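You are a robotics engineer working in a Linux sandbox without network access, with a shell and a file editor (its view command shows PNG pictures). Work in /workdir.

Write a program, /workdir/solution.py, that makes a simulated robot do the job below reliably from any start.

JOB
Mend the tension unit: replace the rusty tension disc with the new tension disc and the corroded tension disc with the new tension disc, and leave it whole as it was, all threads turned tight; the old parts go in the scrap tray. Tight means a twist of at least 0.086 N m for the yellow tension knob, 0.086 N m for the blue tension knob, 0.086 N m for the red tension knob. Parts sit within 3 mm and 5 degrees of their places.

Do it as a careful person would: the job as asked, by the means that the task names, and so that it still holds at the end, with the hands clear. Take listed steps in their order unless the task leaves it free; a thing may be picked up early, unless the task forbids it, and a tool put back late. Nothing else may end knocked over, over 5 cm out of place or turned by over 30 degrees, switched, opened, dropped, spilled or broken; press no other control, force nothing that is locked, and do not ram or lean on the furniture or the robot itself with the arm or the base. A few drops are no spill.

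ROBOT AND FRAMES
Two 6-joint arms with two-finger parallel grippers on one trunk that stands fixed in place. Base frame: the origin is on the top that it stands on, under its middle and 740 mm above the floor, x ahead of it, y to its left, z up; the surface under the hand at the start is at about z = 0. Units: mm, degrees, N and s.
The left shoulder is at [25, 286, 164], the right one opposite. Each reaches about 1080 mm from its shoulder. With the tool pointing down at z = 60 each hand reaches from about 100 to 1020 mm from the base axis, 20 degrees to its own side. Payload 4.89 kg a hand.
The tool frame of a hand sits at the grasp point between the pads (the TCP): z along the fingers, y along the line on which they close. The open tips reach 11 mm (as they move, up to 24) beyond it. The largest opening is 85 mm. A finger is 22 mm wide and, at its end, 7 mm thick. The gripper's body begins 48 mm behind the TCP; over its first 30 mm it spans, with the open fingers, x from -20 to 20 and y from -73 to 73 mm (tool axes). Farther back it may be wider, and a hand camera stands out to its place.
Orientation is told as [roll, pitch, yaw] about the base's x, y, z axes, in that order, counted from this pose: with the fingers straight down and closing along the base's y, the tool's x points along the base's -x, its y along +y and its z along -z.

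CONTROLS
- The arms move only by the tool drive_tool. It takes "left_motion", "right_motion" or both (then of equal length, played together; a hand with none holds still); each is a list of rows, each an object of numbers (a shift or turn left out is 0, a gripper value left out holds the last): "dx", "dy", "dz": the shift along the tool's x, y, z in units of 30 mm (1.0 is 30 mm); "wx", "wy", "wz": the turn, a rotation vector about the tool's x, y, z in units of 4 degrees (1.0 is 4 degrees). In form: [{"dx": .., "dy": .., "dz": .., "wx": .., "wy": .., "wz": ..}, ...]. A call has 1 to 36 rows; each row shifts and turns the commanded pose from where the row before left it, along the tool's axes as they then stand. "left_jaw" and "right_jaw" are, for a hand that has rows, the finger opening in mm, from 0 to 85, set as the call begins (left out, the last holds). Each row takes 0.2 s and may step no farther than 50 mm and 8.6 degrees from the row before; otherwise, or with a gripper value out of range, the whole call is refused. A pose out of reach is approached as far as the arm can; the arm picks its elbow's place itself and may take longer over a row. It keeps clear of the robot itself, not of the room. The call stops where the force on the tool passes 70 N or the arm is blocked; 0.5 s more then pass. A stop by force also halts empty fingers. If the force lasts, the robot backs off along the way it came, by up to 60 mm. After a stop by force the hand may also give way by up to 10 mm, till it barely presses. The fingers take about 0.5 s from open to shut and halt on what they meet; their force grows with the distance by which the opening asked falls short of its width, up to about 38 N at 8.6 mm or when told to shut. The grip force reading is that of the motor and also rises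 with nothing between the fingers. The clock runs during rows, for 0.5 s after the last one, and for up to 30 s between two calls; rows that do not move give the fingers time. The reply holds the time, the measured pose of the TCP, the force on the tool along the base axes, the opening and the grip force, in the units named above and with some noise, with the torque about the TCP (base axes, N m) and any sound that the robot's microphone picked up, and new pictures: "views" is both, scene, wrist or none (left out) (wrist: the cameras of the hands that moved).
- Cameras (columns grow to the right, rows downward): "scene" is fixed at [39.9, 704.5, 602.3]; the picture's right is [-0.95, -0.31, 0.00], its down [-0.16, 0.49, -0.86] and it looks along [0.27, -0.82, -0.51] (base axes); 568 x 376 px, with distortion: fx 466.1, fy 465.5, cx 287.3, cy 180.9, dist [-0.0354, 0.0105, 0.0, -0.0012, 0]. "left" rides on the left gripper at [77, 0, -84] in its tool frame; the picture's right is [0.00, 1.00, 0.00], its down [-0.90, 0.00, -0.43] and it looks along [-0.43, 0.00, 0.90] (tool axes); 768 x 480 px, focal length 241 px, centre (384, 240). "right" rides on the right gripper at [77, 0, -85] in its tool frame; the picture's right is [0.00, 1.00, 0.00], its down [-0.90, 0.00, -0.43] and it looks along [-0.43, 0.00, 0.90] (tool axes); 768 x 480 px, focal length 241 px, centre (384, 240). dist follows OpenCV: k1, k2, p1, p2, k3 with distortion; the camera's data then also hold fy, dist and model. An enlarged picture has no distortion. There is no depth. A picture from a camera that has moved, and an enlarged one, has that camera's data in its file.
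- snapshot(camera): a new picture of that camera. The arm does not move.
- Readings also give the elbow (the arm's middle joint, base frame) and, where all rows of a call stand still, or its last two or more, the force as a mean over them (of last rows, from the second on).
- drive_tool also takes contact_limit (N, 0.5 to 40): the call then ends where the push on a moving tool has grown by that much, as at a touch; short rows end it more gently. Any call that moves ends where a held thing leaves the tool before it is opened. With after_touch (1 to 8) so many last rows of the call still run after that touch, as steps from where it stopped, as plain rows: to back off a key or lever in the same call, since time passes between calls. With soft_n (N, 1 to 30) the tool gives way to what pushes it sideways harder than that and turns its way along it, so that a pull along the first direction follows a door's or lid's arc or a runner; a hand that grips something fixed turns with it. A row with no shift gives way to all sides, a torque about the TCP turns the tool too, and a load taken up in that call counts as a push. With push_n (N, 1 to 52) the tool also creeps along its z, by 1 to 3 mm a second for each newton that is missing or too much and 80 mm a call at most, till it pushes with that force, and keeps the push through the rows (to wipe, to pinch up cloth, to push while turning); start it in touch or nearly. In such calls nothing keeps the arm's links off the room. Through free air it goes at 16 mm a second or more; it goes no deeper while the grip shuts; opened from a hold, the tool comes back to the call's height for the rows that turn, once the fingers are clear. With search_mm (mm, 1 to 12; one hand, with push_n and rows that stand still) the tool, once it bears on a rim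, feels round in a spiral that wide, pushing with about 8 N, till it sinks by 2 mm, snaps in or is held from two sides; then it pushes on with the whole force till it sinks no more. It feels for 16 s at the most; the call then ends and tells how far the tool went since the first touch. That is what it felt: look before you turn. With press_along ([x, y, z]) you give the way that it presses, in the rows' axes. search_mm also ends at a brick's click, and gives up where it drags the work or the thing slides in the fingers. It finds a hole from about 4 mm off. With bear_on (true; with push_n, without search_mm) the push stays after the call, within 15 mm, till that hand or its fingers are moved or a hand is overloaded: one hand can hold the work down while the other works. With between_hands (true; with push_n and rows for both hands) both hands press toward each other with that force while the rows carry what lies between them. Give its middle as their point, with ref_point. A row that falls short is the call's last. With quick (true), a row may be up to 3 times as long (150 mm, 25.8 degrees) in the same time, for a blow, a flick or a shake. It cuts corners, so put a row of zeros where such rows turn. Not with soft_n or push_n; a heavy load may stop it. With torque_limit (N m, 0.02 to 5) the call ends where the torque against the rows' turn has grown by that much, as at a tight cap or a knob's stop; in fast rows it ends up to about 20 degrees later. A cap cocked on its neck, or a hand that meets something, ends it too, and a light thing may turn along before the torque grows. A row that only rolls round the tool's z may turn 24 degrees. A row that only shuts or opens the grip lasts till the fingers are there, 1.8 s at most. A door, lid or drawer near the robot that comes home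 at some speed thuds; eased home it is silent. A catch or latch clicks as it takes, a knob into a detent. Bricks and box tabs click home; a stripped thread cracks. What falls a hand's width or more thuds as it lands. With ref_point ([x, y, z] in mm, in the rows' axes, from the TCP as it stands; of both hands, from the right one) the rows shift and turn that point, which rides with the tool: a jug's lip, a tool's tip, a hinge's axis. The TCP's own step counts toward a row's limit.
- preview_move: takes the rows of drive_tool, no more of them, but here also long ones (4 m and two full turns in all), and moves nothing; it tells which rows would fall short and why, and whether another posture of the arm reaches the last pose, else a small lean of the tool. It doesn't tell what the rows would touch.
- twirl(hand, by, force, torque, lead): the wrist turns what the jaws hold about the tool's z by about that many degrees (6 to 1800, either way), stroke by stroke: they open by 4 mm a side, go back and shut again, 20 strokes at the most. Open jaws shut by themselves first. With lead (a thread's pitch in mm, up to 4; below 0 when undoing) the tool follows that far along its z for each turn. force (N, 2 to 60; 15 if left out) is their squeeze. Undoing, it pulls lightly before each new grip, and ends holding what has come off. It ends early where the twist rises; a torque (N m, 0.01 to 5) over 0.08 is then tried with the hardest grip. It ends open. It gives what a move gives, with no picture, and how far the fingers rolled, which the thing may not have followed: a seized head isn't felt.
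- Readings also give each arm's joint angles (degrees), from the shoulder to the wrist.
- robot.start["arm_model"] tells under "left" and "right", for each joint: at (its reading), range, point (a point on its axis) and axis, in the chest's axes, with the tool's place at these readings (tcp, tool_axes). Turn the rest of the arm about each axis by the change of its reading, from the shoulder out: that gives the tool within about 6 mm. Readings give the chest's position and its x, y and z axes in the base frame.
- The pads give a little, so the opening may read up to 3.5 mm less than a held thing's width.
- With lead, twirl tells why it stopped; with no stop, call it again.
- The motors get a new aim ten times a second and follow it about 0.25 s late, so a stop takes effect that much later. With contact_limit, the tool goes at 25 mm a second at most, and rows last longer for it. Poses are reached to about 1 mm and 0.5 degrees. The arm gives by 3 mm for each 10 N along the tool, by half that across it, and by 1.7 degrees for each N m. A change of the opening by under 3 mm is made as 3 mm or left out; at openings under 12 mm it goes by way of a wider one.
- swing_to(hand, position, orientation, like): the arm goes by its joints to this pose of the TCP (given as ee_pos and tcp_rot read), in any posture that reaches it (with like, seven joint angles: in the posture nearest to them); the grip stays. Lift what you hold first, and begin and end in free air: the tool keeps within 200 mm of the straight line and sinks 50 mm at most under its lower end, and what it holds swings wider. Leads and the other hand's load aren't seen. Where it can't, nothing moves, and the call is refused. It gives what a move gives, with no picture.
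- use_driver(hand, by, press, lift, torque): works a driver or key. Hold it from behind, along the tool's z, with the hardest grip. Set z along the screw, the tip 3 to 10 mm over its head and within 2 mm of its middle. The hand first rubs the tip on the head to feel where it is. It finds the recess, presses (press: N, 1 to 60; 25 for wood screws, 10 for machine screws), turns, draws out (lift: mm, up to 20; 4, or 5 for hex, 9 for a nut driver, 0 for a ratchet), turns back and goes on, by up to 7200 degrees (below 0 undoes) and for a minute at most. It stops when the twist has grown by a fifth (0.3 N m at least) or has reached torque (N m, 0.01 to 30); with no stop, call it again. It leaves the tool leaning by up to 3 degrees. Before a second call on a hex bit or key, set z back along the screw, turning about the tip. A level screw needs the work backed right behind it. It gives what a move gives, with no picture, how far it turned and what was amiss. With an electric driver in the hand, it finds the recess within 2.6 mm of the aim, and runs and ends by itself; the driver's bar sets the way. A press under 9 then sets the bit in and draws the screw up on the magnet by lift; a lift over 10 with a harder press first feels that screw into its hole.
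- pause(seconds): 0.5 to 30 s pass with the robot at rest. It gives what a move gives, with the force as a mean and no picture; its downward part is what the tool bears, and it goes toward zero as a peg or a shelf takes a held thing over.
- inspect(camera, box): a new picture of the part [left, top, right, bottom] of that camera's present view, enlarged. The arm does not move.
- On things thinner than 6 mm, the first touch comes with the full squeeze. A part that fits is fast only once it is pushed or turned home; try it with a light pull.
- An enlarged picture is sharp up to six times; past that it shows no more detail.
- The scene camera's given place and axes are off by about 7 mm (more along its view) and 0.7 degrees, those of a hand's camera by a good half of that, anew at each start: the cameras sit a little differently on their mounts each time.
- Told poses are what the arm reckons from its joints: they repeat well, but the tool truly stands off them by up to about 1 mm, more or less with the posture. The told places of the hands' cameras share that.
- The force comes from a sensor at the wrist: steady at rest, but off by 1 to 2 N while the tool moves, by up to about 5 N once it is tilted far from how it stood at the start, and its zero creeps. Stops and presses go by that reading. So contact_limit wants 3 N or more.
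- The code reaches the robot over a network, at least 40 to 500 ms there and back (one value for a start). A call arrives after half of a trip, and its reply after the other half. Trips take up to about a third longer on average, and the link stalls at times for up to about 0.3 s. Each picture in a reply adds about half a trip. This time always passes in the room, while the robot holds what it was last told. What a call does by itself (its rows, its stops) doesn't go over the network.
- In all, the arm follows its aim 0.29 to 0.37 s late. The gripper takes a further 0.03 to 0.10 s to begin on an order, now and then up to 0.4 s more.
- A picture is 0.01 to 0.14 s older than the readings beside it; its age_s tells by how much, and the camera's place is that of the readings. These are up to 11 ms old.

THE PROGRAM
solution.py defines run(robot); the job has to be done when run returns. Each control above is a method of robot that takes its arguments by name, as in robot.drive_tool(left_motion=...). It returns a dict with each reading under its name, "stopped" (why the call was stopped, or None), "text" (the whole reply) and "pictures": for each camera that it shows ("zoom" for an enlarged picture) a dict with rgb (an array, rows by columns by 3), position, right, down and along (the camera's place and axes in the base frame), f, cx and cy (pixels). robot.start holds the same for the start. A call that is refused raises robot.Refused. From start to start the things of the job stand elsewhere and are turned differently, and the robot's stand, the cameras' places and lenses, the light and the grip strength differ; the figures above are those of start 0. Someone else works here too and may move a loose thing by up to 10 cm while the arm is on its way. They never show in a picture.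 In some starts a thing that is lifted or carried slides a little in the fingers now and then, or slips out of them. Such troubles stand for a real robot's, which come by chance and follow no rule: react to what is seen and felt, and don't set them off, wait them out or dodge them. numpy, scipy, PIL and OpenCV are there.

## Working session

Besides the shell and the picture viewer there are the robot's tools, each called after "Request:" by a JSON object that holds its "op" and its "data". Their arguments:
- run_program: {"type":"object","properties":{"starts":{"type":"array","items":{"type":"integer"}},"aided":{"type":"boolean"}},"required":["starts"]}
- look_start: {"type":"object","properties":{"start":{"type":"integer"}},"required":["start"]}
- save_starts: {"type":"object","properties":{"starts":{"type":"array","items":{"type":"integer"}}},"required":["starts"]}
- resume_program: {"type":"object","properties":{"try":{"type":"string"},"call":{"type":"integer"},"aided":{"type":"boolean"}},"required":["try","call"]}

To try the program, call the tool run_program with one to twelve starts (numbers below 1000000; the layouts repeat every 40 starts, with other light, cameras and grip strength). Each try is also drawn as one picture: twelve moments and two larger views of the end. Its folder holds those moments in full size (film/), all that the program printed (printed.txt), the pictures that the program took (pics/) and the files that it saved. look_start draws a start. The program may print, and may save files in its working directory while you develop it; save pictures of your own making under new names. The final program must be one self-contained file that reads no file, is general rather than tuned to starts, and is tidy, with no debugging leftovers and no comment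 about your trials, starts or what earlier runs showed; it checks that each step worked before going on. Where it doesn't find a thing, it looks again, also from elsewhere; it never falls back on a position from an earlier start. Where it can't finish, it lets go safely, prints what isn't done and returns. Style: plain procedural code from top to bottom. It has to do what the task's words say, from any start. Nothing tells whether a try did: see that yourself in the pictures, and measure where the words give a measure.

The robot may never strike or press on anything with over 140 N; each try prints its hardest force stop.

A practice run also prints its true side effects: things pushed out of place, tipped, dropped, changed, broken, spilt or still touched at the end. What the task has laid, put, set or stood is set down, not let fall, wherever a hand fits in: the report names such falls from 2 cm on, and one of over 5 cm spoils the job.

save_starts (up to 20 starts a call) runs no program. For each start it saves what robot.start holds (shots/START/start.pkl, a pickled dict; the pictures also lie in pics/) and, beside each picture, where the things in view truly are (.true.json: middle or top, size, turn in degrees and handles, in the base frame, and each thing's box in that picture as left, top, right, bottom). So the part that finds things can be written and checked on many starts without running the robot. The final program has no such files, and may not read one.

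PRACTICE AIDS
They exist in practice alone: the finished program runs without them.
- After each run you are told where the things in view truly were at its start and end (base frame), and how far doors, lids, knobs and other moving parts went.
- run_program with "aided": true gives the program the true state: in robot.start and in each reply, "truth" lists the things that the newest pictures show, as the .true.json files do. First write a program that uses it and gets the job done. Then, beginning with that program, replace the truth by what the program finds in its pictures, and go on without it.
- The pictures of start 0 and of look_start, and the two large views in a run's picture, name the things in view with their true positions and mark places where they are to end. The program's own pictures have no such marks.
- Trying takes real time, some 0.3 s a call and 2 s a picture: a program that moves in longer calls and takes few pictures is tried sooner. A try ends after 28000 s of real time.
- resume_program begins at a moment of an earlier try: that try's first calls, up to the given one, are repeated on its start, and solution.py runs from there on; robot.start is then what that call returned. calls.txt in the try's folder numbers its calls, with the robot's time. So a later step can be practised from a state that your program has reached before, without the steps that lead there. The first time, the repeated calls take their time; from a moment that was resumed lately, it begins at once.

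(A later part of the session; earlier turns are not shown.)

Request:
{"op": "run_program", "data": {"starts": [1,2,3,4,6,7,8,10,11,12,13,14], "aided": true}}

```text
start 1: the program ran to its end; ended at 585 s after 355 calls; force stops 0; side effects: none; picture: runs/016_start1/film.png
truly, at the start (base frame, mm): tension disc middle [420.0, -210.0, 23.0], turned -90.0 degrees; tension disc middle [320.0, 25.0, 59.0], turned -90.0 degrees; tension spring middle [320.0, 25.0, 70.0], turned -90.0 degrees; tension disc middle [320.0, -40.0, 55.0], turned -90.0 degrees; tension disc middle [320.0, -40.0, 59.0], turned -90.0 degrees; tension spring middle [320.0, -40.0, 70.0], turned -90.0 degrees; tension disc middle [420.0, -280.0, 23.0], turned -90.0 degrees; tension disc middle [320.0, -105.0, 59.0], turned -90.0 degrees; tension spring middle [320.0, -105.0, 70.0], turned -90.0 degrees; yellow tension knob middle [320.0, 25.0, 87.0], turned -90.0 degrees; blue tension knob middle [320.0, -40.0, 87.0], turned -90.0 degrees; red tension knob middle [320.0, -105.0, 87.0], turned -90.0 degrees; rusty tension disc middle [320.0, 25.0, 55.0], turned -90.0 degrees; corroded tension disc middle [320.0, -105.0, 55.0], turned -90.0 degrees; tray top [340.0, 175.0, 13.0], turned 0.0 degrees; tension unit leaflet middle [631.0, 27.0, 133.0], turned -91.0 degrees
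truly, at the end (base frame, mm): tension disc middle [320.0, 25.0, 55.0], turned -89.0 degrees; tension disc middle [320.0, 25.0, 59.0], turned -90.0 degrees; tension spring middle [320.0, 25.0, 70.0], turned -90.0 degrees; tension disc middle [320.0, -40.0, 59.0], turned -90.0 degrees; tension spring middle [320.0, -40.0, 70.0], turned -90.0 degrees; tension disc middle [420.0, -280.0, 23.0], turned -90.0 degrees; tension disc middle [320.0, -105.0, 59.0], turned -90.0 degrees; tension spring middle [320.0, -105.0, 70.0], turned -90.0 degrees; yellow tension knob middle [319.0, 25.0, 87.0], turned 132.0 degrees; blue tension knob middle [320.0, -40.0, 87.0], turned -90.0 degrees; red tension knob middle [320.0, -105.0, 87.0], turned -90.0 degrees; rusty tension disc middle [306.0, 175.0, 15.0], turned -90.0 degrees; corroded tension disc middle [320.0, -105.0, 55.0], turned -90.0 degrees; tray top [340.0, 175.0, 13.0], turned 0.0 degrees; tension bracket middle [320.0, -40.0, 50.0], turned -90.0 degrees; repair board middle [360.0, -40.0, 15.0], turned -90.0 degrees
The rusty disc lies in the scrap tray.
The yellow knob holds a twist of 0.17 N m.
Stopped: no corroded disc was found on the unit. Not done: replacing the corroded disc, checking that all knobs are tight.

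start 2: the program crashed; ended at 349 s after 191 calls; force stops 0; side effects: none; picture: runs/016_start2/film.png
truly, at the start (base frame, mm): tension disc middle [420.0, -110.0, 23.0], turned -90.0 degrees; tension disc middle [320.0, 125.0, 59.0], turned -90.0 degrees; tension spring middle [320.0, 125.0, 70.0], turned -90.0 degrees; tension disc middle [320.0, 60.0, 55.0], turned -90.0 degrees; tension disc middle [320.0, 60.0, 59.0], turned -90.0 degrees; tension spring middle [320.0, 60.0, 70.0], turned -90.0 degrees; tension disc middle [420.0, -180.0, 23.0], turned -90.0 degrees; tension disc middle [320.0, -5.0, 59.0], turned -90.0 degrees; tension spring middle [320.0, -5.0, 70.0], turned -90.0 degrees; yellow tension knob middle [320.0, 125.0, 87.0], turned -90.0 degrees; blue tension knob middle [320.0, 60.0, 87.0], turned -90.0 degrees; red tension knob middle [320.0, -5.0, 87.0], turned -90.0 degrees; rusty tension disc middle [320.0, 125.0, 55.0], turned -90.0 degrees; corroded tension disc middle [320.0, -5.0, 55.0], turned -90.0 degrees; tray top [340.0, 275.0, 13.0], turned 0.0 degrees; tension unit leaflet middle [627.0, -17.0, 133.0], turned -87.0 degrees
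truly, at the end (base frame, mm): tension disc middle [420.0, -110.0, 23.0], turned -90.0 degrees; tension disc middle [431.0, 118.0, 11.0], turned -90.0 degrees; tension spring middle [431.0, 2.0, 18.0], turned -90.0 degrees; tension disc middle [320.0, 60.0, 55.0], turned -90.0 degrees; tension disc middle [320.0, 60.0, 59.0], turned -90.0 degrees; tension spring middle [320.0, 60.0, 70.0], turned -90.0 degrees; tension disc middle [420.0, -180.0, 23.0], turned -90.0 degrees; tension disc middle [320.0, -5.0, 59.0], turned -90.0 degrees; tension spring middle [320.0, -5.0, 70.0], turned -90.0 degrees; yellow tension knob middle [434.0, 61.0, 17.0], turned 135.0 degrees; blue tension knob middle [320.0, 60.0, 87.0], turned -90.0 degrees; red tension knob middle [320.0, -5.0, 87.0], turned -90.0 degrees; rusty tension disc middle [335.0, 276.0, 15.0], turned -90.0 degrees; corroded tension disc middle [320.0, -5.0, 55.0], turned -90.0 degrees; tray top [340.0, 275.0, 13.0], turned 0.0 degrees; scrap tray middle [340.0, 275.0, 20.0], turned 0.0 degrees
Stopped: the right hand did not reach [307. 274.  67.] (out of reach). Not done: replacing the rusty disc, replacing the corroded disc, checking that all knobs are tight.
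Traceback (most recent call last):
  File "solution.py", line 897, in run
    try: _run(spy)
         ~~~~^^^^^
  File "solution.py", line 842, in run
    withdraw()
    ~~~~~~~~^^
  File "solution.py", line 864, in w
    try: r=fn(*a,**k)
           ~~^^^^^^^^
  File "solution.py", line 827, in withdraw
    move(at_height(max(250, S.aim["right"][0][2])), step=15)
    ~~~~^^^^^^^^^^^^^^^^^^^^^^^^^^^^^^^^^^^^^^^^^^^^^^^^^^^^
  File "solution.py", line 123, in move
    raise Trouble(f"the {hand} hand did not reach {np.round(place)} ({stopped or 'out of reach'})")
<run_path>.Trouble: the right hand did not reach [336. 275. 250.] (out of reach)

start 3: the program crashed; ended at 292 s after 186 calls; force stops 0; side effects: none; picture: runs/016_start3/film.png
truly, at the start (base frame, mm): tension disc middle [420.0, -110.0, 23.0], turned -90.0 degrees; tension disc middle [320.0, 125.0, 59.0], turned -90.0 degrees; tension spring middle [320.0, 125.0, 70.0], turned -90.0 degrees; tension disc middle [320.0, 60.0, 55.0], turned -90.0 degrees; tension disc middle [320.0, 60.0, 59.0], turned -90.0 degrees; tension spring middle [320.0, 60.0, 70.0], turned -90.0 degrees; tension disc middle [420.0, -180.0, 23.0], turned -90.0 degrees; tension disc middle [320.0, -5.0, 59.0], turned -90.0 degrees; tension spring middle [320.0, -5.0, 70.0], turned -90.0 degrees; yellow tension knob middle [320.0, 125.0, 87.0], turned -90.0 degrees; blue tension knob middle [320.0, 60.0, 87.0], turned -90.0 degrees; red tension knob middle [320.0, -5.0, 87.0], turned -90.0 degrees; rusty tension disc middle [320.0, 125.0, 55.0], turned -90.0 degrees; corroded tension disc middle [320.0, -5.0, 55.0], turned -90.0 degrees; tray top [340.0, 275.0, 13.0], turned 0.0 degrees; tension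 unit leaflet middle [632.0, 130.0, 133.0], turned -89.0 degrees
truly, at the end (base frame, mm): tension disc middle [420.0, -110.0, 23.0], turned -90.0 degrees; tension disc middle [431.0, 1.0, 11.0], turned -90.0 degrees; tension spring middle [433.0, 117.0, 18.0], turned -90.0 degrees; tension disc middle [420.0, -180.0, 23.0], turned -90.0 degrees; yellow tension knob middle [434.0, 60.0, 17.0], turned 135.0 degrees; rusty tension disc middle [335.0, 276.0, 15.0], turned -90.0 degrees; tray top [340.0, 275.0, 13.0], turned 0.0 degrees; scrap tray middle [340.0, 275.0, 20.0], turned 0.0 degrees; tension bracket middle [320.0, 60.0, 50.0], turned -90.0 degrees; repair board middle [360.0, 60.0, 15.0], turned -90.0 degrees; small blue jeans middle [399.0, 584.0, 30.0], its own corners (two of the hem, then the upper outer ends) [[392.0, 595.0, 2.0], [316.0, 587.0, 6.0], [296.0, 530.0, 16.0], [393.0, 643.0, 61.0]], the middle of its top edge [402.0, 571.0, 37.0], 22% lying open; tension unit leaflet middle [632.0, 130.0, 133.0], turned -89.0 degrees
Stopped: the right hand did not reach [306. 275.  67.] (out of reach). Not done: replacing the rusty disc, replacing the corroded disc, checking that all knobs are tight.
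Traceback (most recent call last):
  File "solution.py", line 897, in run
    try: _run(spy)
         ~~~~^^^^^
  File "solution.py", line 842, in run
    withdraw()
    ~~~~~~~~^^
  File "solution.py", line 864, in w
    try: r=fn(*a,**k)
           ~~^^^^^^^^
  File "solution.py", line 827, in withdraw
    move(at_height(max(250, S.aim["right"][0][2])), step=15)
    ~~~~^^^^^^^^^^^^^^^^^^^^^^^^^^^^^^^^^^^^^^^^^^^^^^^^^^^^
  File "solution.py", line 123, in move
    raise Trouble(f"the {hand} hand did not reach {np.round(place)} ({stopped or 'out of reach'})")
<run_path>.Trouble: the right hand did not reach [335. 275. 250.] (out of reach)

start 4: the program ran to its end; ended at 764 s after 467 calls; force stops 0; side effects: none; picture: runs/016_start4/film.png
truly, at the start (base frame, mm): tension disc middle [370.0, -210.0, 23.0], turned -90.0 degrees; tension disc middle [270.0, 25.0, 59.0], turned -90.0 degrees; tension spring middle [270.0, 25.0, 70.0], turned -90.0 degrees; tension disc middle [270.0, -40.0, 55.0], turned -90.0 degrees; tension disc middle [270.0, -40.0, 59.0], turned -90.0 degrees; tension spring middle [270.0, -40.0, 70.0], turned -90.0 degrees; tension disc middle [370.0, -280.0, 23.0], turned -90.0 degrees; tension disc middle [270.0, -105.0, 59.0], turned -90.0 degrees; tension spring middle [270.0, -105.0, 70.0], turned -90.0 degrees; yellow tension knob middle [270.0, 25.0, 87.0], turned -90.0 degrees; blue tension knob middle [270.0, -40.0, 87.0], turned -90.0 degrees; red tension knob middle [270.0, -105.0, 87.0], turned -90.0 degrees; rusty tension disc middle [270.0, 25.0, 55.0], turned -90.0 degrees; corroded tension disc middle [270.0, -105.0, 55.0], turned -90.0 degrees; tray top [290.0, 175.0, 13.0], turned 0.0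 degrees; tension unit leaflet middle [584.0, 41.0, 133.0], turned -89.0 degrees
truly, at the end (base frame, mm): tension disc middle [269.0, 25.0, 55.0], turned -90.0 degrees; tension disc middle [269.0, 24.0, 59.0], turned -90.0 degrees; tension spring middle [270.0, 24.0, 70.0], turned -90.0 degrees; tension disc middle [269.0, -41.0, 59.0], turned -90.0 degrees; tension disc middle [370.0, -280.0, 23.0], turned -90.0 degrees; tension disc middle [345.0, -105.0, 11.0], turned -91.0 degrees; tension spring middle [381.0, -99.0, 18.0], turned -90.0 degrees; yellow tension knob middle [269.0, 24.0, 87.0], turned 126.0 degrees; blue tension knob middle [269.0, -41.0, 87.0], turned -90.0 degrees; red tension knob middle [383.0, -39.0, 17.0], turned 153.0 degrees; rusty tension disc middle [254.0, 174.0, 15.0], turned -90.0 degrees; corroded tension disc middle [269.0, -106.0, 55.0], turned -90.0 degrees; tray top [290.0, 175.0, 13.0], turned 0.0 degrees; tension bracket middle [269.0, -41.0, 50.0], turned -90.0 degrees; repair board middle [310.0, -40.0, 15.0], turned -90.0 degrees; tension unit leaflet middle [584.0, 41.0, 133.0], turned -89.0 degrees
The rusty disc lies in the scrap tray.
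The yellow knob holds a twist of 0.17 N m.
The red post's upper disc slipped; looking for it.
Stopped: the red post's upper disc was not found again. Not done: replacing the corroded disc, checking that all knobs are tight.

start 6: the program crashed; ended at 327 s after 187 calls; force stops 0; side effects: none; picture: runs/016_start6/film.png
truly, at the start (base frame, mm): tension disc middle [320.0, -160.0, 23.0], turned -90.0 degrees; tension disc middle [220.0, 75.0, 59.0], turned -90.0 degrees; tension spring middle [220.0, 75.0, 70.0], turned -90.0 degrees; tension disc middle [220.0, 10.0, 55.0], turned -90.0 degrees; tension disc middle [220.0, 10.0, 59.0], turned -90.0 degrees; tension spring middle [220.0, 10.0, 70.0], turned -90.0 degrees; tension disc middle [320.0, -230.0, 23.0], turned -90.0 degrees; tension disc middle [220.0, -55.0, 59.0], turned -90.0 degrees; tension spring middle [220.0, -55.0, 70.0], turned -90.0 degrees; yellow tension knob middle [220.0, 75.0, 87.0], turned -90.0 degrees; blue tension knob middle [220.0, 10.0, 87.0], turned -90.0 degrees; red tension knob middle [220.0, -55.0, 87.0], turned -90.0 degrees; rusty tension disc middle [220.0, 75.0, 55.0], turned -90.0 degrees; tray top [240.0, 225.0, 13.0], turned 0.0 degrees; tension unit leaflet middle [541.0, 21.0, 133.0], turned -90.0 degrees; scrap tray middle [240.0, 225.0, 20.0], turned 0.0 degrees
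truly, at the end (base frame, mm): tension disc middle [320.0, -160.0, 23.0], turned -90.0 degrees; tension disc middle [331.0, 67.0, 11.0], turned -90.0 degrees; tension spring middle [331.0, -48.0, 18.0], turned -90.0 degrees; tension disc middle [220.0, 10.0, 55.0], turned -90.0 degrees; tension disc middle [220.0, 10.0, 59.0], turned -90.0 degrees; tension spring middle [220.0, 10.0, 70.0], turned -90.0 degrees; tension disc middle [320.0, -230.0, 23.0], turned -90.0 degrees; tension disc middle [220.0, -55.0, 59.0], turned -90.0 degrees; tension spring middle [220.0, -55.0, 70.0], turned -90.0 degrees; yellow tension knob middle [334.0, 10.0, 17.0], turned 130.0 degrees; blue tension knob middle [220.0, 10.0, 87.0], turned -90.0 degrees; red tension knob middle [220.0, -55.0, 87.0], turned -90.0 degrees; rusty tension disc middle [245.0, 225.0, 15.0], turned -90.0 degrees; tray top [240.0, 225.0, 13.0], turned 0.0 degrees; scrap tray middle [240.0, 225.0, 20.0], turned 0.0 degrees; tension bracket middle [220.0, 10.0, 50.0], turned -90.0 degrees
Stopped: the right hand did not reach [203. 225.  68.] (out of reach). Not done: replacing the rusty disc, replacing the corroded disc, checking that all knobs are tight.
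Traceback (most recent call last):
  File "solution.py", line 897, in run
    try: _run(spy)
         ~~~~^^^^^
  File "solution.py", line 842, in run
    withdraw()
    ~~~~~~~~^^
  File "solution.py", line 864, in w
    try: r=fn(*a,**k)
           ~~^^^^^^^^
  File "solution.py", line 827, in withdraw
    move(at_height(max(250, S.aim["right"][0][2])), step=15)
    ~~~~^^^^^^^^^^^^^^^^^^^^^^^^^^^^^^^^^^^^^^^^^^^^^^^^^^^^
  File "solution.py", line 123, in move
    raise Trouble(f"the {hand} hand did not reach {np.round(place)} ({stopped or 'out of reach'})")
<run_path>.Trouble: the right hand did not reach [244. 226. 250.] (out of reach)

start 7: the program ran to its end; ended at 1175 s after 636 calls; force stops 0; side effects: none; picture: runs/016_start7/film.png
truly, at the start (base frame, mm): tension disc middle [370.0, -160.0, 23.0], turned -90.0 degrees; tension disc middle [270.0, 75.0, 59.0], turned -90.0 degrees; tension spring middle [270.0, 75.0, 70.0], turned -90.0 degrees; tension disc middle [270.0, 10.0, 59.0], turned -90.0 degrees; tension spring middle [270.0, 10.0, 70.0], turned -90.0 degrees; tension disc middle [370.0, -230.0, 23.0], turned -90.0 degrees; tension disc middle [270.0, -55.0, 59.0], turned -90.0 degrees; tension spring middle [270.0, -55.0, 70.0], turned -90.0 degrees; yellow tension knob middle [270.0, 75.0, 87.0], turned -90.0 degrees; blue tension knob middle [270.0, 10.0, 87.0], turned -90.0 degrees; red tension knob middle [270.0, -55.0, 87.0], turned -90.0 degrees; rusty tension disc middle [270.0, 75.0, 55.0], turned -90.0 degrees; tray top [290.0, 225.0, 13.0], turned 0.0 degrees; tension unit leaflet middle [585.0, 36.0, 133.0], turned -91.0 degrees; scrap tray middle [290.0, 225.0, 20.0], turned 0.0 degrees;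 repair board middle [310.0, 10.0, 15.0], turned -90.0 degrees
truly, at the end (base frame, mm): tension disc middle [270.0, 75.0, 55.0], turned -90.0 degrees; tension disc middle [270.0, 75.0, 59.0], turned -90.0 degrees; tension spring middle [270.0, 75.0, 70.0], turned -90.0 degrees; tension disc middle [270.0, 10.0, 59.0], turned -90.0 degrees; tension spring middle [270.0, 10.0, 70.0], turned -90.0 degrees; tension disc middle [270.0, -55.0, 55.0], turned -90.0 degrees; tension disc middle [270.0, -56.0, 59.0], turned -90.0 degrees; tension spring middle [271.0, -55.0, 70.0], turned -90.0 degrees; yellow tension knob middle [270.0, 75.0, 87.0], turned 126.0 degrees; blue tension knob middle [270.0, 10.0, 87.0], turned -92.0 degrees; red tension knob middle [270.0, -55.0, 87.0], turned 140.0 degrees; rusty tension disc middle [259.0, 225.0, 15.0], turned -90.0 degrees; corroded tension disc middle [317.0, 226.0, 15.0], turned -90.0 degrees; tray top [290.0, 225.0, 13.0], turned 0.0 degrees; tension bracket middle [270.0, 10.0, 50.0], turned -90.0 degrees; repair board middle [310.0, 10.0, 15.0], turned -90.0 degrees
The rusty disc lies in the scrap tray.
The yellow knob holds a twist of 0.17 N m.
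The corroded disc lies in the scrap tray.
The red knob holds a twist of 0.17 N m.
The blue knob holds a twist of 0.17 N m.
The tension unit is mended.

start 8: the program crashed; ended at 303 s after 197 calls; force stops 0; side effects: none; picture: runs/016_start8/film.png
truly, at the start (base frame, mm): tension disc middle [320.0, -160.0, 23.0], turned -90.0 degrees; tension disc middle [220.0, 75.0, 59.0], turned -90.0 degrees; tension spring middle [220.0, 75.0, 70.0], turned -90.0 degrees; tension disc middle [220.0, 10.0, 55.0], turned -90.0 degrees; tension disc middle [220.0, 10.0, 59.0], turned -90.0 degrees; tension spring middle [220.0, 10.0, 70.0], turned -90.0 degrees; tension disc middle [320.0, -230.0, 23.0], turned -90.0 degrees; tension disc middle [220.0, -55.0, 59.0], turned -90.0 degrees; tension spring middle [220.0, -55.0, 70.0], turned -90.0 degrees; yellow tension knob middle [220.0, 75.0, 87.0], turned -90.0 degrees; blue tension knob middle [220.0, 10.0, 87.0], turned -90.0 degrees; red tension knob middle [220.0, -55.0, 87.0], turned -90.0 degrees; rusty tension disc middle [220.0, 75.0, 55.0], turned -90.0 degrees; tray top [240.0, 225.0, 13.0], turned 0.0 degrees; tension unit leaflet middle [520.0, 82.0, 133.0], turned -88.0 degrees; scrap tray middle [240.0, 225.0, 20.0], turned 0.0 degrees
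truly, at the end (base frame, mm): tension disc middle [320.0, -160.0, 23.0], turned -90.0 degrees; tension disc middle [331.0, 69.0, 11.0], turned -90.0 degrees; tension spring middle [332.0, -48.0, 18.0], turned -90.0 degrees; tension disc middle [320.0, -230.0, 23.0], turned -90.0 degrees; yellow tension knob middle [333.0, 10.0, 17.0], turned 123.0 degrees; rusty tension disc middle [244.0, 225.0, 15.0], turned -90.0 degrees; tray top [240.0, 225.0, 13.0], turned 0.0 degrees; scrap tray middle [240.0, 225.0, 20.0], turned 0.0 degrees; tension bracket middle [220.0, 10.0, 50.0], turned -90.0 degrees; repair board middle [260.0, 10.0, 15.0], turned -90.0 degrees; tension unit leaflet middle [520.0, 82.0, 133.0], turned -88.0 degrees; small blue jeans middle [299.0, 534.0, 30.0], its own corners (two of the hem, then the upper outer ends) [[292.0, 545.0, 2.0], [216.0, 537.0, 6.0], [196.0, 480.0, 16.0], [293.0, 593.0, 61.0]], the middle of its top edge [302.0, 521.0, 37.0], 22% lying open
Stopped: the right hand did not reach [203. 225.  67.] (out of reach). Not done: replacing the rusty disc, replacing the corroded disc, checking that all knobs are tight.
Traceback (most recent call last):
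  File "solution.py", line 897, in run
    try: _run(spy)
         ~~~~^^^^^
  File "solution.py", line 842, in run
    withdraw()
    ~~~~~~~~^^
  File "solution.py", line 864, in w
    try: r=fn(*a,**k)
           ~~^^^^^^^^
  File "solution.py", line 827, in withdraw
    move(at_height(max(250, S.aim["right"][0][2])), step=15)
    ~~~~^^^^^^^^^^^^^^^^^^^^^^^^^^^^^^^^^^^^^^^^^^^^^^^^^^^^
  File "solution.py", line 123, in move
    raise Trouble(f"the {hand} hand did not reach {np.round(place)} ({stopped or 'out of reach'})")
<run_path>.Trouble: the right hand did not reach [243. 225. 250.] (out of reach)

start 10: the program ran to its end; ended at 33 s after 23 calls; force stops 0; side effects: none; picture: runs/016_start10/film.png
truly, at the start (base frame, mm): tension disc middle [320.0, -110.0, 23.0], turned -90.0 degrees; tension disc middle [220.0, 125.0, 59.0], turned -90.0 degrees; tension spring middle [220.0, 125.0, 70.0], turned -90.0 degrees; tension disc middle [220.0, 60.0, 55.0], turned -90.0 degrees; tension disc middle [220.0, 60.0, 59.0], turned -90.0 degrees; tension spring middle [220.0, 60.0, 70.0], turned -90.0 degrees; tension disc middle [320.0, -180.0, 23.0], turned -90.0 degrees; tension disc middle [220.0, -5.0, 59.0], turned -90.0 degrees; tension spring middle [220.0, -5.0, 70.0], turned -90.0 degrees; yellow tension knob middle [220.0, 125.0, 87.0], turned -90.0 degrees; blue tension knob middle [220.0, 60.0, 87.0], turned -90.0 degrees; red tension knob middle [220.0, -5.0, 87.0], turned -90.0 degrees; rusty tension disc middle [220.0, 125.0, 55.0], turned -90.0 degrees; tray top [240.0, 275.0, 13.0], turned 0.0 degrees; tension unit leaflet middle [537.0, 34.0, 133.0], turned -93.0 degrees
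truly, at the end (base frame, mm): tension disc middle [320.0, -110.0, 23.0], turned -90.0 degrees; tension disc middle [220.0, 125.0, 59.0], turned -90.0 degrees; tension spring middle [220.0, 125.0, 70.0], turned -90.0 degrees; tension disc middle [220.0, 60.0, 55.0], turned -90.0 degrees; tension disc middle [220.0, 60.0, 59.0], turned -90.0 degrees; tension spring middle [220.0, 60.0, 70.0], turned -90.0 degrees; tension disc middle [320.0, -180.0, 23.0], turned -90.0 degrees; tension disc middle [220.0, -5.0, 59.0], turned -90.0 degrees; tension spring middle [220.0, -5.0, 70.0], turned -90.0 degrees; yellow tension knob middle [220.0, 125.0, 87.0], turned -90.0 degrees; blue tension knob middle [220.0, 60.0, 87.0], turned -90.0 degrees; red tension knob middle [220.0, -5.0, 87.0], turned -90.0 degrees; rusty tension disc middle [220.0, 125.0, 55.0], turned -90.0 degrees; corroded tension disc middle [220.0, -5.0, 55.0], turned -90.0 degrees; tray top [240.0, 275.0, 13.0], turned 0.0 degrees; tension bracket middle [220.0, 60.0, 50.0], turned -90.0 degrees
Stopped: the knobs were not seen well enough to calibrate the camera. Not done: replacing the rusty disc, replacing the corroded disc, checking that all knobs are tight.

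start 11: the program ran to its end; ended at 36 s after 23 calls; force stops 0; side effects: none; picture: runs/016_start11/film.png
truly, at the start (base frame, mm): tension disc middle [320.0, -160.0, 23.0], turned -90.0 degrees; tension disc middle [220.0, 75.0, 59.0], turned -90.0 degrees; tension spring middle [220.0, 75.0, 70.0], turned -90.0 degrees; tension disc middle [220.0, 10.0, 55.0], turned -90.0 degrees; tension disc middle [220.0, 10.0, 59.0], turned -90.0 degrees; tension spring middle [220.0, 10.0, 70.0], turned -90.0 degrees; tension disc middle [320.0, -230.0, 23.0], turned -90.0 degrees; tension disc middle [220.0, -55.0, 59.0], turned -90.0 degrees; tension spring middle [220.0, -55.0, 70.0], turned -90.0 degrees; yellow tension knob middle [220.0, 75.0, 87.0], turned -90.0 degrees; blue tension knob middle [220.0, 10.0, 87.0], turned -90.0 degrees; red tension knob middle [220.0, -55.0, 87.0], turned -90.0 degrees; tray top [240.0, 225.0, 13.0], turned 0.0 degrees; tension unit leaflet middle [540.0, 30.0, 133.0], turned -88.0 degrees
truly, at the end (base frame, mm): tension disc middle [320.0, -160.0, 23.0], turned -90.0 degrees; tension disc middle [220.0, 75.0, 59.0], turned -90.0 degrees; tension spring middle [220.0, 75.0, 70.0], turned -90.0 degrees; tension disc middle [220.0, 10.0, 55.0], turned -90.0 degrees; tension disc middle [220.0, 10.0, 59.0], turned -90.0 degrees; tension spring middle [220.0, 10.0, 70.0], turned -90.0 degrees; tension disc middle [320.0, -230.0, 23.0], turned -90.0 degrees; tension disc middle [220.0, -55.0, 59.0], turned -90.0 degrees; tension spring middle [220.0, -55.0, 70.0], turned -90.0 degrees; yellow tension knob middle [220.0, 75.0, 87.0], turned -90.0 degrees; blue tension knob middle [220.0,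 10.0, 87.0], turned -90.0 degrees; red tension knob middle [220.0, -55.0, 87.0], turned -90.0 degrees; rusty tension disc middle [220.0, 75.0, 55.0], turned -90.0 degrees; corroded tension disc middle [220.0, -55.0, 55.0], turned -90.0 degrees; tray top [240.0, 225.0, 13.0], turned 0.0 degrees; tension bracket middle [220.0, 10.0, 50.0], turned -90.0 degrees
Stopped: the knobs were not seen well enough to calibrate the camera. Not done: replacing the rusty disc, replacing the corroded disc, checking that all knobs are tight.

start 12: the program crashed; ended at 343 s after 189 calls; force stops 0; side effects: none; picture: runs/016_start12/film.png
truly, at the start (base frame, mm): tension disc middle [320.0, -160.0, 23.0], turned -90.0 degrees; tension disc middle [220.0, 75.0, 59.0], turned -90.0 degrees; tension disc middle [220.0, 10.0, 59.0], turned -90.0 degrees; tension disc middle [320.0, -230.0, 23.0], turned -90.0 degrees; tension disc middle [220.0, -55.0, 59.0], turned -90.0 degrees; yellow tension knob middle [220.0, 75.0, 87.0], turned -90.0 degrees; blue tension knob middle [220.0, 10.0, 87.0], turned -90.0 degrees; red tension knob middle [220.0, -55.0, 87.0], turned -90.0 degrees; tray top [240.0, 225.0, 13.0], turned 0.0 degrees; tension unit leaflet middle [519.0, 38.0, 133.0], turned -89.0 degrees; scrap tray middle [240.0, 225.0, 20.0], turned 0.0 degrees; repair board middle [260.0, 10.0, 15.0], turned -90.0 degrees
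truly, at the end (base frame, mm): tension disc middle [320.0, -160.0, 23.0], turned -90.0 degrees; tension disc middle [330.0, 68.0, 11.0], turned -90.0 degrees; tension spring middle [330.0, -47.0, 18.0], turned -90.0 degrees; tension disc middle [220.0, 10.0, 59.0], turned -90.0 degrees; tension disc middle [320.0, -230.0, 23.0], turned -90.0 degrees; tension disc middle [220.0, -55.0, 59.0], turned -90.0 degrees; yellow tension knob middle [333.0, 10.0, 17.0], turned 131.0 degrees; blue tension knob middle [220.0, 10.0, 87.0], turned -90.0 degrees; red tension knob middle [220.0, -55.0, 87.0], turned -90.0 degrees; rusty tension disc middle [245.0, 225.0, 15.0], turned -90.0 degrees; tray top [240.0, 225.0, 13.0], turned 0.0 degrees; scrap tray middle [240.0, 225.0, 20.0], turned 0.0 degrees; tension bracket middle [220.0, 10.0, 50.0], turned -90.0 degrees; repair board middle [260.0, 10.0, 15.0], turned -90.0 degrees; small blue jeans middle [299.0, 534.0, 30.0], its own corners (two of the hem, then the upper outer ends) [[292.0, 545.0, 2.0], [216.0, 537.0, 6.0], [196.0, 480.0, 16.0], [293.0, 593.0, 61.0]], the middle of its top edge [302.0, 521.0, 37.0], 22% lying open; tension unit leaflet middle [519.0, 38.0, 133.0], turned -89.0 degrees
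Stopped: the right hand did not reach [207. 225.  67.] (out of reach). Not done: replacing the rusty disc, replacing the corroded disc, checking that all knobs are tight.
Traceback (most recent call last):
  File "solution.py", line 897, in run
    try: _run(spy)
         ~~~~^^^^^
  File "solution.py", line 842, in run
    withdraw()
    ~~~~~~~~^^
  File "solution.py", line 864, in w
    try: r=fn(*a,**k)
           ~~^^^^^^^^
  File "solution.py", line 827, in withdraw
    move(at_height(max(250, S.aim["right"][0][2])), step=15)
    ~~~~^^^^^^^^^^^^^^^^^^^^^^^^^^^^^^^^^^^^^^^^^^^^^^^^^^^^
  File "solution.py", line 123, in move
    raise Trouble(f"the {hand} hand did not reach {np.round(place)} ({stopped or 'out of reach'})")
<run_path>.Trouble: the right hand did not reach [245. 226. 250.] (out of reach)

start 13: the program ran to its end; ended at 1277 s after 665 calls; force stops 0; side effects: none; picture: runs/016_start13/film.png
truly, at the start (base frame, mm): tension disc middle [370.0, -210.0, 23.0], turned -90.0 degrees; tension disc middle [270.0, 25.0, 59.0], turned -90.0 degrees; tension disc middle [270.0, -40.0, 59.0], turned -90.0 degrees; tension disc middle [370.0, -280.0, 23.0], turned -90.0 degrees; tension disc middle [270.0, -105.0, 59.0], turned -90.0 degrees; tension spring middle [270.0, -105.0, 70.0], turned -90.0 degrees; yellow tension knob middle [270.0, 25.0, 87.0], turned -90.0 degrees; blue tension knob middle [270.0, -40.0, 87.0], turned -90.0 degrees; red tension knob middle [270.0, -105.0, 87.0], turned -90.0 degrees; tension unit leaflet middle [572.0, 18.0, 133.0], turned -93.0 degrees; scrap tray middle [290.0, 175.0, 20.0], turned 0.0 degrees; repair board middle [310.0, -40.0, 15.0], turned -90.0 degrees; tension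 bracket middle [270.0, -40.0, 50.0], turned -90.0 degrees
truly, at the end (base frame, mm): tension disc middle [270.0, 25.0, 55.0], turned -90.0 degrees; tension disc middle [269.0, 25.0, 59.0], turned -90.0 degrees; tension spring middle [270.0, 25.0, 70.0], turned -90.0 degrees; tension disc middle [270.0, -40.0, 59.0], turned -90.0 degrees; tension disc middle [270.0, -105.0, 55.0], turned -90.0 degrees; tension disc middle [270.0, -105.0, 59.0], turned -90.0 degrees; tension spring middle [270.0, -105.0, 70.0], turned -91.0 degrees; yellow tension knob middle [270.0, 25.0, 87.0], turned 130.0 degrees; blue tension knob middle [270.0, -40.0, 87.0], turned -92.0 degrees; red tension knob middle [270.0, -105.0, 87.0], turned 138.0 degrees; rusty tension disc middle [255.0, 176.0, 15.0], turned -90.0 degrees; corroded tension disc middle [314.0, 175.0, 15.0], turned -90.0 degrees; tray top [290.0, 175.0, 13.0], turned 0.0 degrees; tension bracket middle [270.0, -40.0, 50.0], turned -90.0 degrees; repair board middle [310.0, -40.0, 15.0], turned -90.0 degrees; scrap tray middle [290.0, 175.0, 20.0], turned 0.0 degrees
The rusty disc lies in the scrap tray.
The yellow knob holds a twist of 0.17 N m.
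The corroded disc lies in the scrap tray.
The red knob holds a twist of 0.17 N m.
The blue knob holds a twist of 0.17 N m.
The tension unit is mended.

start 14: the program crashed; ended at 284 s after 195 calls; force stops 0; side effects: none; picture: runs/016_start14/film.png
truly, at the start (base frame, mm): tension disc middle [420.0, -110.0, 23.0], turned -90.0 degrees; tension disc middle [320.0, 125.0, 59.0], turned -90.0 degrees; tension spring middle [320.0, 125.0, 70.0], turned -90.0 degrees; tension disc middle [320.0, 60.0, 55.0], turned -90.0 degrees; tension disc middle [320.0, 60.0, 59.0], turned -90.0 degrees; tension spring middle [320.0, 60.0, 70.0], turned -90.0 degrees; tension disc middle [420.0, -180.0, 23.0], turned -90.0 degrees; tension disc middle [320.0, -5.0, 59.0], turned -90.0 degrees; tension spring middle [320.0, -5.0, 70.0], turned -90.0 degrees; yellow tension knob middle [320.0, 125.0, 87.0], turned -90.0 degrees; blue tension knob middle [320.0, 60.0, 87.0], turned -90.0 degrees; red tension knob middle [320.0, -5.0, 87.0], turned -90.0 degrees; rusty tension disc middle [320.0, 125.0, 55.0], turned -90.0 degrees; corroded tension disc middle [320.0, -5.0, 55.0], turned -90.0 degrees; tray top [340.0, 275.0, 13.0], turned 0.0 degrees; tension unit leaflet middle [618.0, -2.0, 133.0], turned -89.0 degrees
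truly, at the end (base frame, mm): tension disc middle [420.0, -110.0, 23.0], turned -90.0 degrees; tension disc middle [431.0, 2.0, 11.0], turned -90.0 degrees; tension spring middle [434.0, 118.0, 18.0], turned -90.0 degrees; tension disc middle [320.0, 60.0, 55.0], turned -90.0 degrees; tension disc middle [320.0, 60.0, 59.0], turned -90.0 degrees; tension spring middle [320.0, 60.0, 70.0], turned -90.0 degrees; tension disc middle [420.0, -180.0, 23.0], turned -90.0 degrees; tension disc middle [320.0, -5.0, 59.0], turned -90.0 degrees; tension spring middle [320.0, -5.0, 70.0], turned -90.0 degrees; yellow tension knob middle [434.0, 60.0, 17.0], turned 136.0 degrees; blue tension knob middle [320.0, 60.0, 87.0], turned -90.0 degrees; red tension knob middle [320.0, -5.0, 87.0], turned -90.0 degrees; rusty tension disc middle [334.0, 276.0, 15.0], turned -90.0 degrees; corroded tension disc middle [320.0, -5.0, 55.0], turned -90.0 degrees; tray top [340.0, 275.0, 13.0], turned 0.0 degrees; scrap tray middle [340.0, 275.0, 20.0], turned 0.0 degrees
Stopped: the right hand did not reach [308. 275.  67.] (out of reach). Not done: replacing the rusty disc, replacing the corroded disc, checking that all knobs are tight.
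Traceback (most recent call last):
  File "solution.py", line 897, in run
    try: _run(spy)
         ~~~~^^^^^
  File "solution.py", line 842, in run
    withdraw()
    ~~~~~~~~^^
  File "solution.py", line 864, in w
    try: r=fn(*a,**k)
           ~~^^^^^^^^
  File "solution.py", line 827, in withdraw
    move(at_height(max(250, S.aim["right"][0][2])), step=15)
    ~~~~^^^^^^^^^^^^^^^^^^^^^^^^^^^^^^^^^^^^^^^^^^^^^^^^^^^^
  File "solution.py", line 123, in move
    raise Trouble(f"the {hand} hand did not reach {np.round(place)} ({stopped or 'out of reach'})")
<run_path>.Trouble: the right hand did not reach [335. 276. 250.] (out of reach)
```

```bash
cd /workdir && for s in 1 2 4 7 13; do tail -1 runs/016_start$s/log.txt; done; grep -v '^ *\. #' runs/016_start10/log.txt | cut -c1-170; grep -v '^ *\. #' runs/016_start11/log.txt | cut -c1-170; grep -A3 'old_discs_on' runs/016_start1/log.txt | cut -c1-150 | head -14; tail -22 runs/016_start4/log.txt | cut -c1-220
```

```text
mount [ 1.51  4.6  -2.92  0.13 -0.24 -0.35] real 966
mount [-3.89 -2.37  1.73 -0.18  0.   -0.16] real 538
mount [  1.45  -1.07 -10.2   -0.67   0.08   0.04] real 1257
mount [ 2.04 -0.52 -1.32  0.36 -0.2   0.22] real 1969
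mount [-0.49  3.36  8.92 -0.16 -0.3  -0.35] real 2131
> find_unit() t=4.6
find_unit() = [[220.2, 111.29, 95.0], [220.07, 48.8, 95.0], [220.02, -15.46, 95.0]]
note_unit([[220.2, 111.29, 95.0], [220.07, 48.8, 95.0], [220.02, -15.46, 95.0]]) = None
> calibrate() t=8.6
  locate(view#10, knob, [220.2, 111.29, 95.0], 14) = {top=[217.75, 119.0, 98.29], axis=[0.02, 0.06, 1.0], seen=0.562, score=0.788}
  locate(view#10, knob, [220.07, 48.8, 95.0], 14) = {top=[215.62, 55.73, 105.24], axis=[0.09, 0.12, 0.99], seen=0.516, score=0.725}
  locate(view#10, knob, [220.02, -15.46, 95.0], 14) = {top=[219.98, -9.54, 92.1], axis=[0.02, 0.05, 1.0], seen=0.484, score=0.732}
  locate(view#13, knob, [220.2, 111.29, 95.0], 14) = None
  locate(view#13, knob, [220.07, 48.8, 95.0], 14) = None
  locate(view#13, knob, [220.02, -15.46, 95.0], 14) = None
  locate(view#16, knob, [220.07, 48.8, 95.0], 14) = None
  locate(view#16, knob, [220.02, -15.46, 95.0], 14) = None
  locate(view#19, knob, [220.2, 111.29, 95.0], 14) = None
  locate(view#19, knob, [220.07, 48.8, 95.0], 14) = {top=[222.75, 59.38, 94.12], axis=[-0.01, 0.03, 1.0], seen=0.536, score=0.738}
  locate(view#22, knob, [220.2, 111.29, 95.0], 14) = None
  locate(view#22, knob, [220.07, 48.8, 95.0], 14) = None
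  locate(view#22, knob, [220.02, -15.46, 95.0], 14) = None
! calibrate Trouble('the knobs were not seen well enough to calibrate the camera')
> withdraw() t=30.7
mount [0. 0. 0. 0. 0. 0.] real 31
> find_unit() t=5.3
find_unit() = [[219.08, 66.06, 95.0], [218.51, 2.07, 95.0], [219.9, -62.21, 95.0]]
note_unit([[219.08, 66.06, 95.0], [218.51, 2.07, 95.0], [219.9, -62.21, 95.0]]) = None
> calibrate() t=9.8
  locate(view#10, knob, [219.08, 66.06, 95.0], 14) = {top=[217.26, 68.68, 102.92], axis=[0.04, 0.01, 1.0], seen=0.573, score=0.800}
  locate(view#10, knob, [218.51, 2.07, 95.0], 14) = {top=[214.75, 4.95, 111.03], axis=[0.1, 0.11, 0.99], seen=0.505, score=0.724}
  locate(view#10, knob, [219.9, -62.21, 95.0], 14) = {top=[216.63, -58.65, 105.89], axis=[0.04, -0.04, 1.0], seen=0.505, score=0.719}
  locate(view#13, knob, [219.08, 66.06, 95.0], 14) = None
  locate(view#13, knob, [218.51, 2.07, 95.0], 14) = None
  locate(view#13, knob, [219.9, -62.21, 95.0], 14) = None
  locate(view#16, knob, [218.51, 2.07, 95.0], 14) = None
  locate(view#16, knob, [219.9, -62.21, 95.0], 14) = None
  locate(view#19, knob, [219.08, 66.06, 95.0], 14) = None
  locate(view#19, knob, [218.51, 2.07, 95.0], 14) = {top=[224.39, 7.11, 101.55], axis=[0.01, 0.04, 1.0], seen=0.521, score=0.731}
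  locate(view#22, knob, [219.08, 66.06, 95.0], 14) = None
  locate(view#22, knob, [218.51, 2.07, 95.0], 14) = None
  locate(view#22, knob, [219.9, -62.21, 95.0], 14) = None
! calibrate Trouble('the knobs were not seen well enough to calibrate the camera')
> withdraw() t=33.1
mount [0. 0. 0. 0. 0. 0.] real 33
> old_discs_on(yellow) t=69.3
  locate(view#57, knob, [320.11, 24.95, 95.25], 5) = {top=[320.02, 25.03, 95.25], axis=[0.0, 0.0, 1.0], seen=0.911, score=0.802}
  disc_state(view#57, [320.02, 25.03, 61.25]) = None
  disc_state(view#57, [320.02, 25.03, 57.25]) = rusty
old_discs_on() = {'rusty': '[yellow, 3]'}
> old_discs_on(blue) t=74.0
  locate(view#61, knob, [320.14, -40.05, 95.25], 5) = {top=[320.12, -40.05, 95.25], axis=[-0.0, 0.0, 1.0], seen=0.943, score=0.796}
  disc_state(view#61, [320.12, -40.05, 61.25]) = None
  disc_state(view#61, [320.12, -40.05, 57.25]) = None
old_discs_on() = {}
> old_discs_on(red) t=77.6
  locate(view#65, knob, [320.13, -105.04, 95.25], 5) = {top=[320.46, -104.94, 95.25], axis=[-0.0, 0.0, 1.0], seen=0.948, score=0.787}
  disc_state(view#65, [320.46, -104.94, 61.25]) = None
  disc_state(view#65, [320.46, -104.94, 57.25]) = None
  > pick({name=red post's spring, top=[269.39, -105.62, 79.15], offset=None, axis=None}) t=717.0
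    . #443 t=726.6 [269.4, -105.8, 89.5] [-0.2, 0.2, -0.2] F [0.4, 0.1, 0.7] gap 16.5 
  > park({name=red post's spring, top=[269.39, -105.62, 79.15], offset=[-0.02, 0.21, 10.35], axis=[0.0, -0.0, -1.0]}, [380.68, -98.25, 9.04]) t=726.6
    > set_down({name=red post's spring, top=[269.39, -105.62, 79.15], offset=[-0.02, 0.21, 10.35], axis=[0.0, -0.0, -1.0]}, [380.68, -98.25, 9.04]) t=733.4
      > look_in_hand({name=red post's spring, top=[269.39, -105.62, 79.15], offset=[-0.02, 0.21, 10.35], axis=[0.0, -0.0, -1.0]}) t=733.4
        locate(view#448, spring, [380.7, -98.04, 56.69], 10) = {top=[380.29, -98.53, 57.09], axis=[-0.0, -0.01, 1.0], seen=0.927, score=0.840}
      look_in_hand() = {top=[380.29, -98.53, 57.09], axis=[-0.0, -0.01, 1.0], seen=0.927, score=0.840}
      . #451 t=739.4 [380.9, -98.7, 37.7] [-0.2, 0.2, -0.2] F [0.5, 0.3, 1.2] gap 16.5 stopped in row 9 (right hand): 
      . #452 t=741.0 [380.9, -98.7, 37.7] [-0.2, 0.2, -0.2] F [0.4, 0.4, 0.5] gap 26.4 
      locate(view#454, spring, [380.48, -99.01, 27.04], 10) = {top=[380.5, -98.98, 27.04], axis=[-0.0, 0.0, 1.0], seen=1.000, score=0.916}
    set_down() = True
  > pick({name=red post's upper disc, top=[269.39, -105.62, 61.15], offset=None, axis=None}) t=742.3
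    . #462 t=754.6 [269.7, -105.7, 81.0] [0.0, 0.1, 0.2] F [0.2, 0.4, 0.8] gap 29.6 
  > park({name=red post's upper disc, top=[269.39, -105.62, 61.15], offset=[0.28, 0.08, 19.85], axis=[0.0, 0.0, -1.0]}, [380.68, 17.75, 9.04]) t=754.6
    . #465 t=759.5 [345.3, -105.3, 93.2] [-0.1, 0.2, 0.2] F [0.5, 0.4, 0.4] gap 20.9 ght hand): the held thing left the tool; the commanded pose is now the
  ! park Slipped()
  > find_again({name=red post's upper disc, top=[344.95, -105.26, 73.35], offset=[0.28, 0.08, 19.85], axis=[0.0, 0.0, -1.0]}) t=759.5
  ! find_again Trouble("the red post's upper disc was not found again")
! replace_disc Trouble("the red post's upper disc was not found again")
> withdraw() t=759.5
  . #466 t=761.1 [345.3, -105.2, 93.0] [0.0, 0.2, 0.2] F [0.1, 0.3, 0.5] gap 30.7 
mount [  1.45  -1.07 -10.2   -0.67   0.08   0.04] real 1257
```

```bash
cd /workdir && python3 - <<'E'
import pickle
d=pickle.load(open('shots/2/start.pkl','rb'))
import json
for j in d['arm_model']['right']['joints'] if 'joints' in d['arm_model']['right'] else d['arm_model']['right']: print(j)
print({k:v for k,v in d['arm_model']['right'].items() if k!='joints'})
E
```

```text
at
range
point
axis
slides
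tcp
tool_axes
{'at': [15.77, 6.67, 0.0, 88.91, 95.56, 90.0, 15.89], 'range': [[-170.0, 170.0], [-95.0, 112.0], [0.0, 0.0], [2.0, 164.0], [-66.0, 273.0], [-170.0, 170.0], [-175.0, 175.0]], 'point': [[60.0, -420.0, 0.0], [22.5, -287.2, 0.0], [22.5, -287.2, 0.0], [105.6, -399.8, 422.2], [481.1, -293.8, 384.0], [446.6, -171.6, 384.0], [542.8, -144.5, 284.0]], 'axis': [[0.0, 0.0, 1.0], [-0.2717, 0.9624, 0.0], [0.0, 0.0, 0.0], [-0.2717, 0.9624, 0.0], [0.2717, -0.9624, 0.0], [-0.9624, -0.2717, 0.0003], [-0.0003, -0.0001, -1.0]], 'slides': [False, False, False, False, False, False, False], 'tcp': [542.8, -144.5, 142.0], 'tool_axes': [[-1.0, 0.0021, 0.0003], [0.0021, 1.0, -0.0001], [-0.0003, -0.0001, -1.0]]}
```

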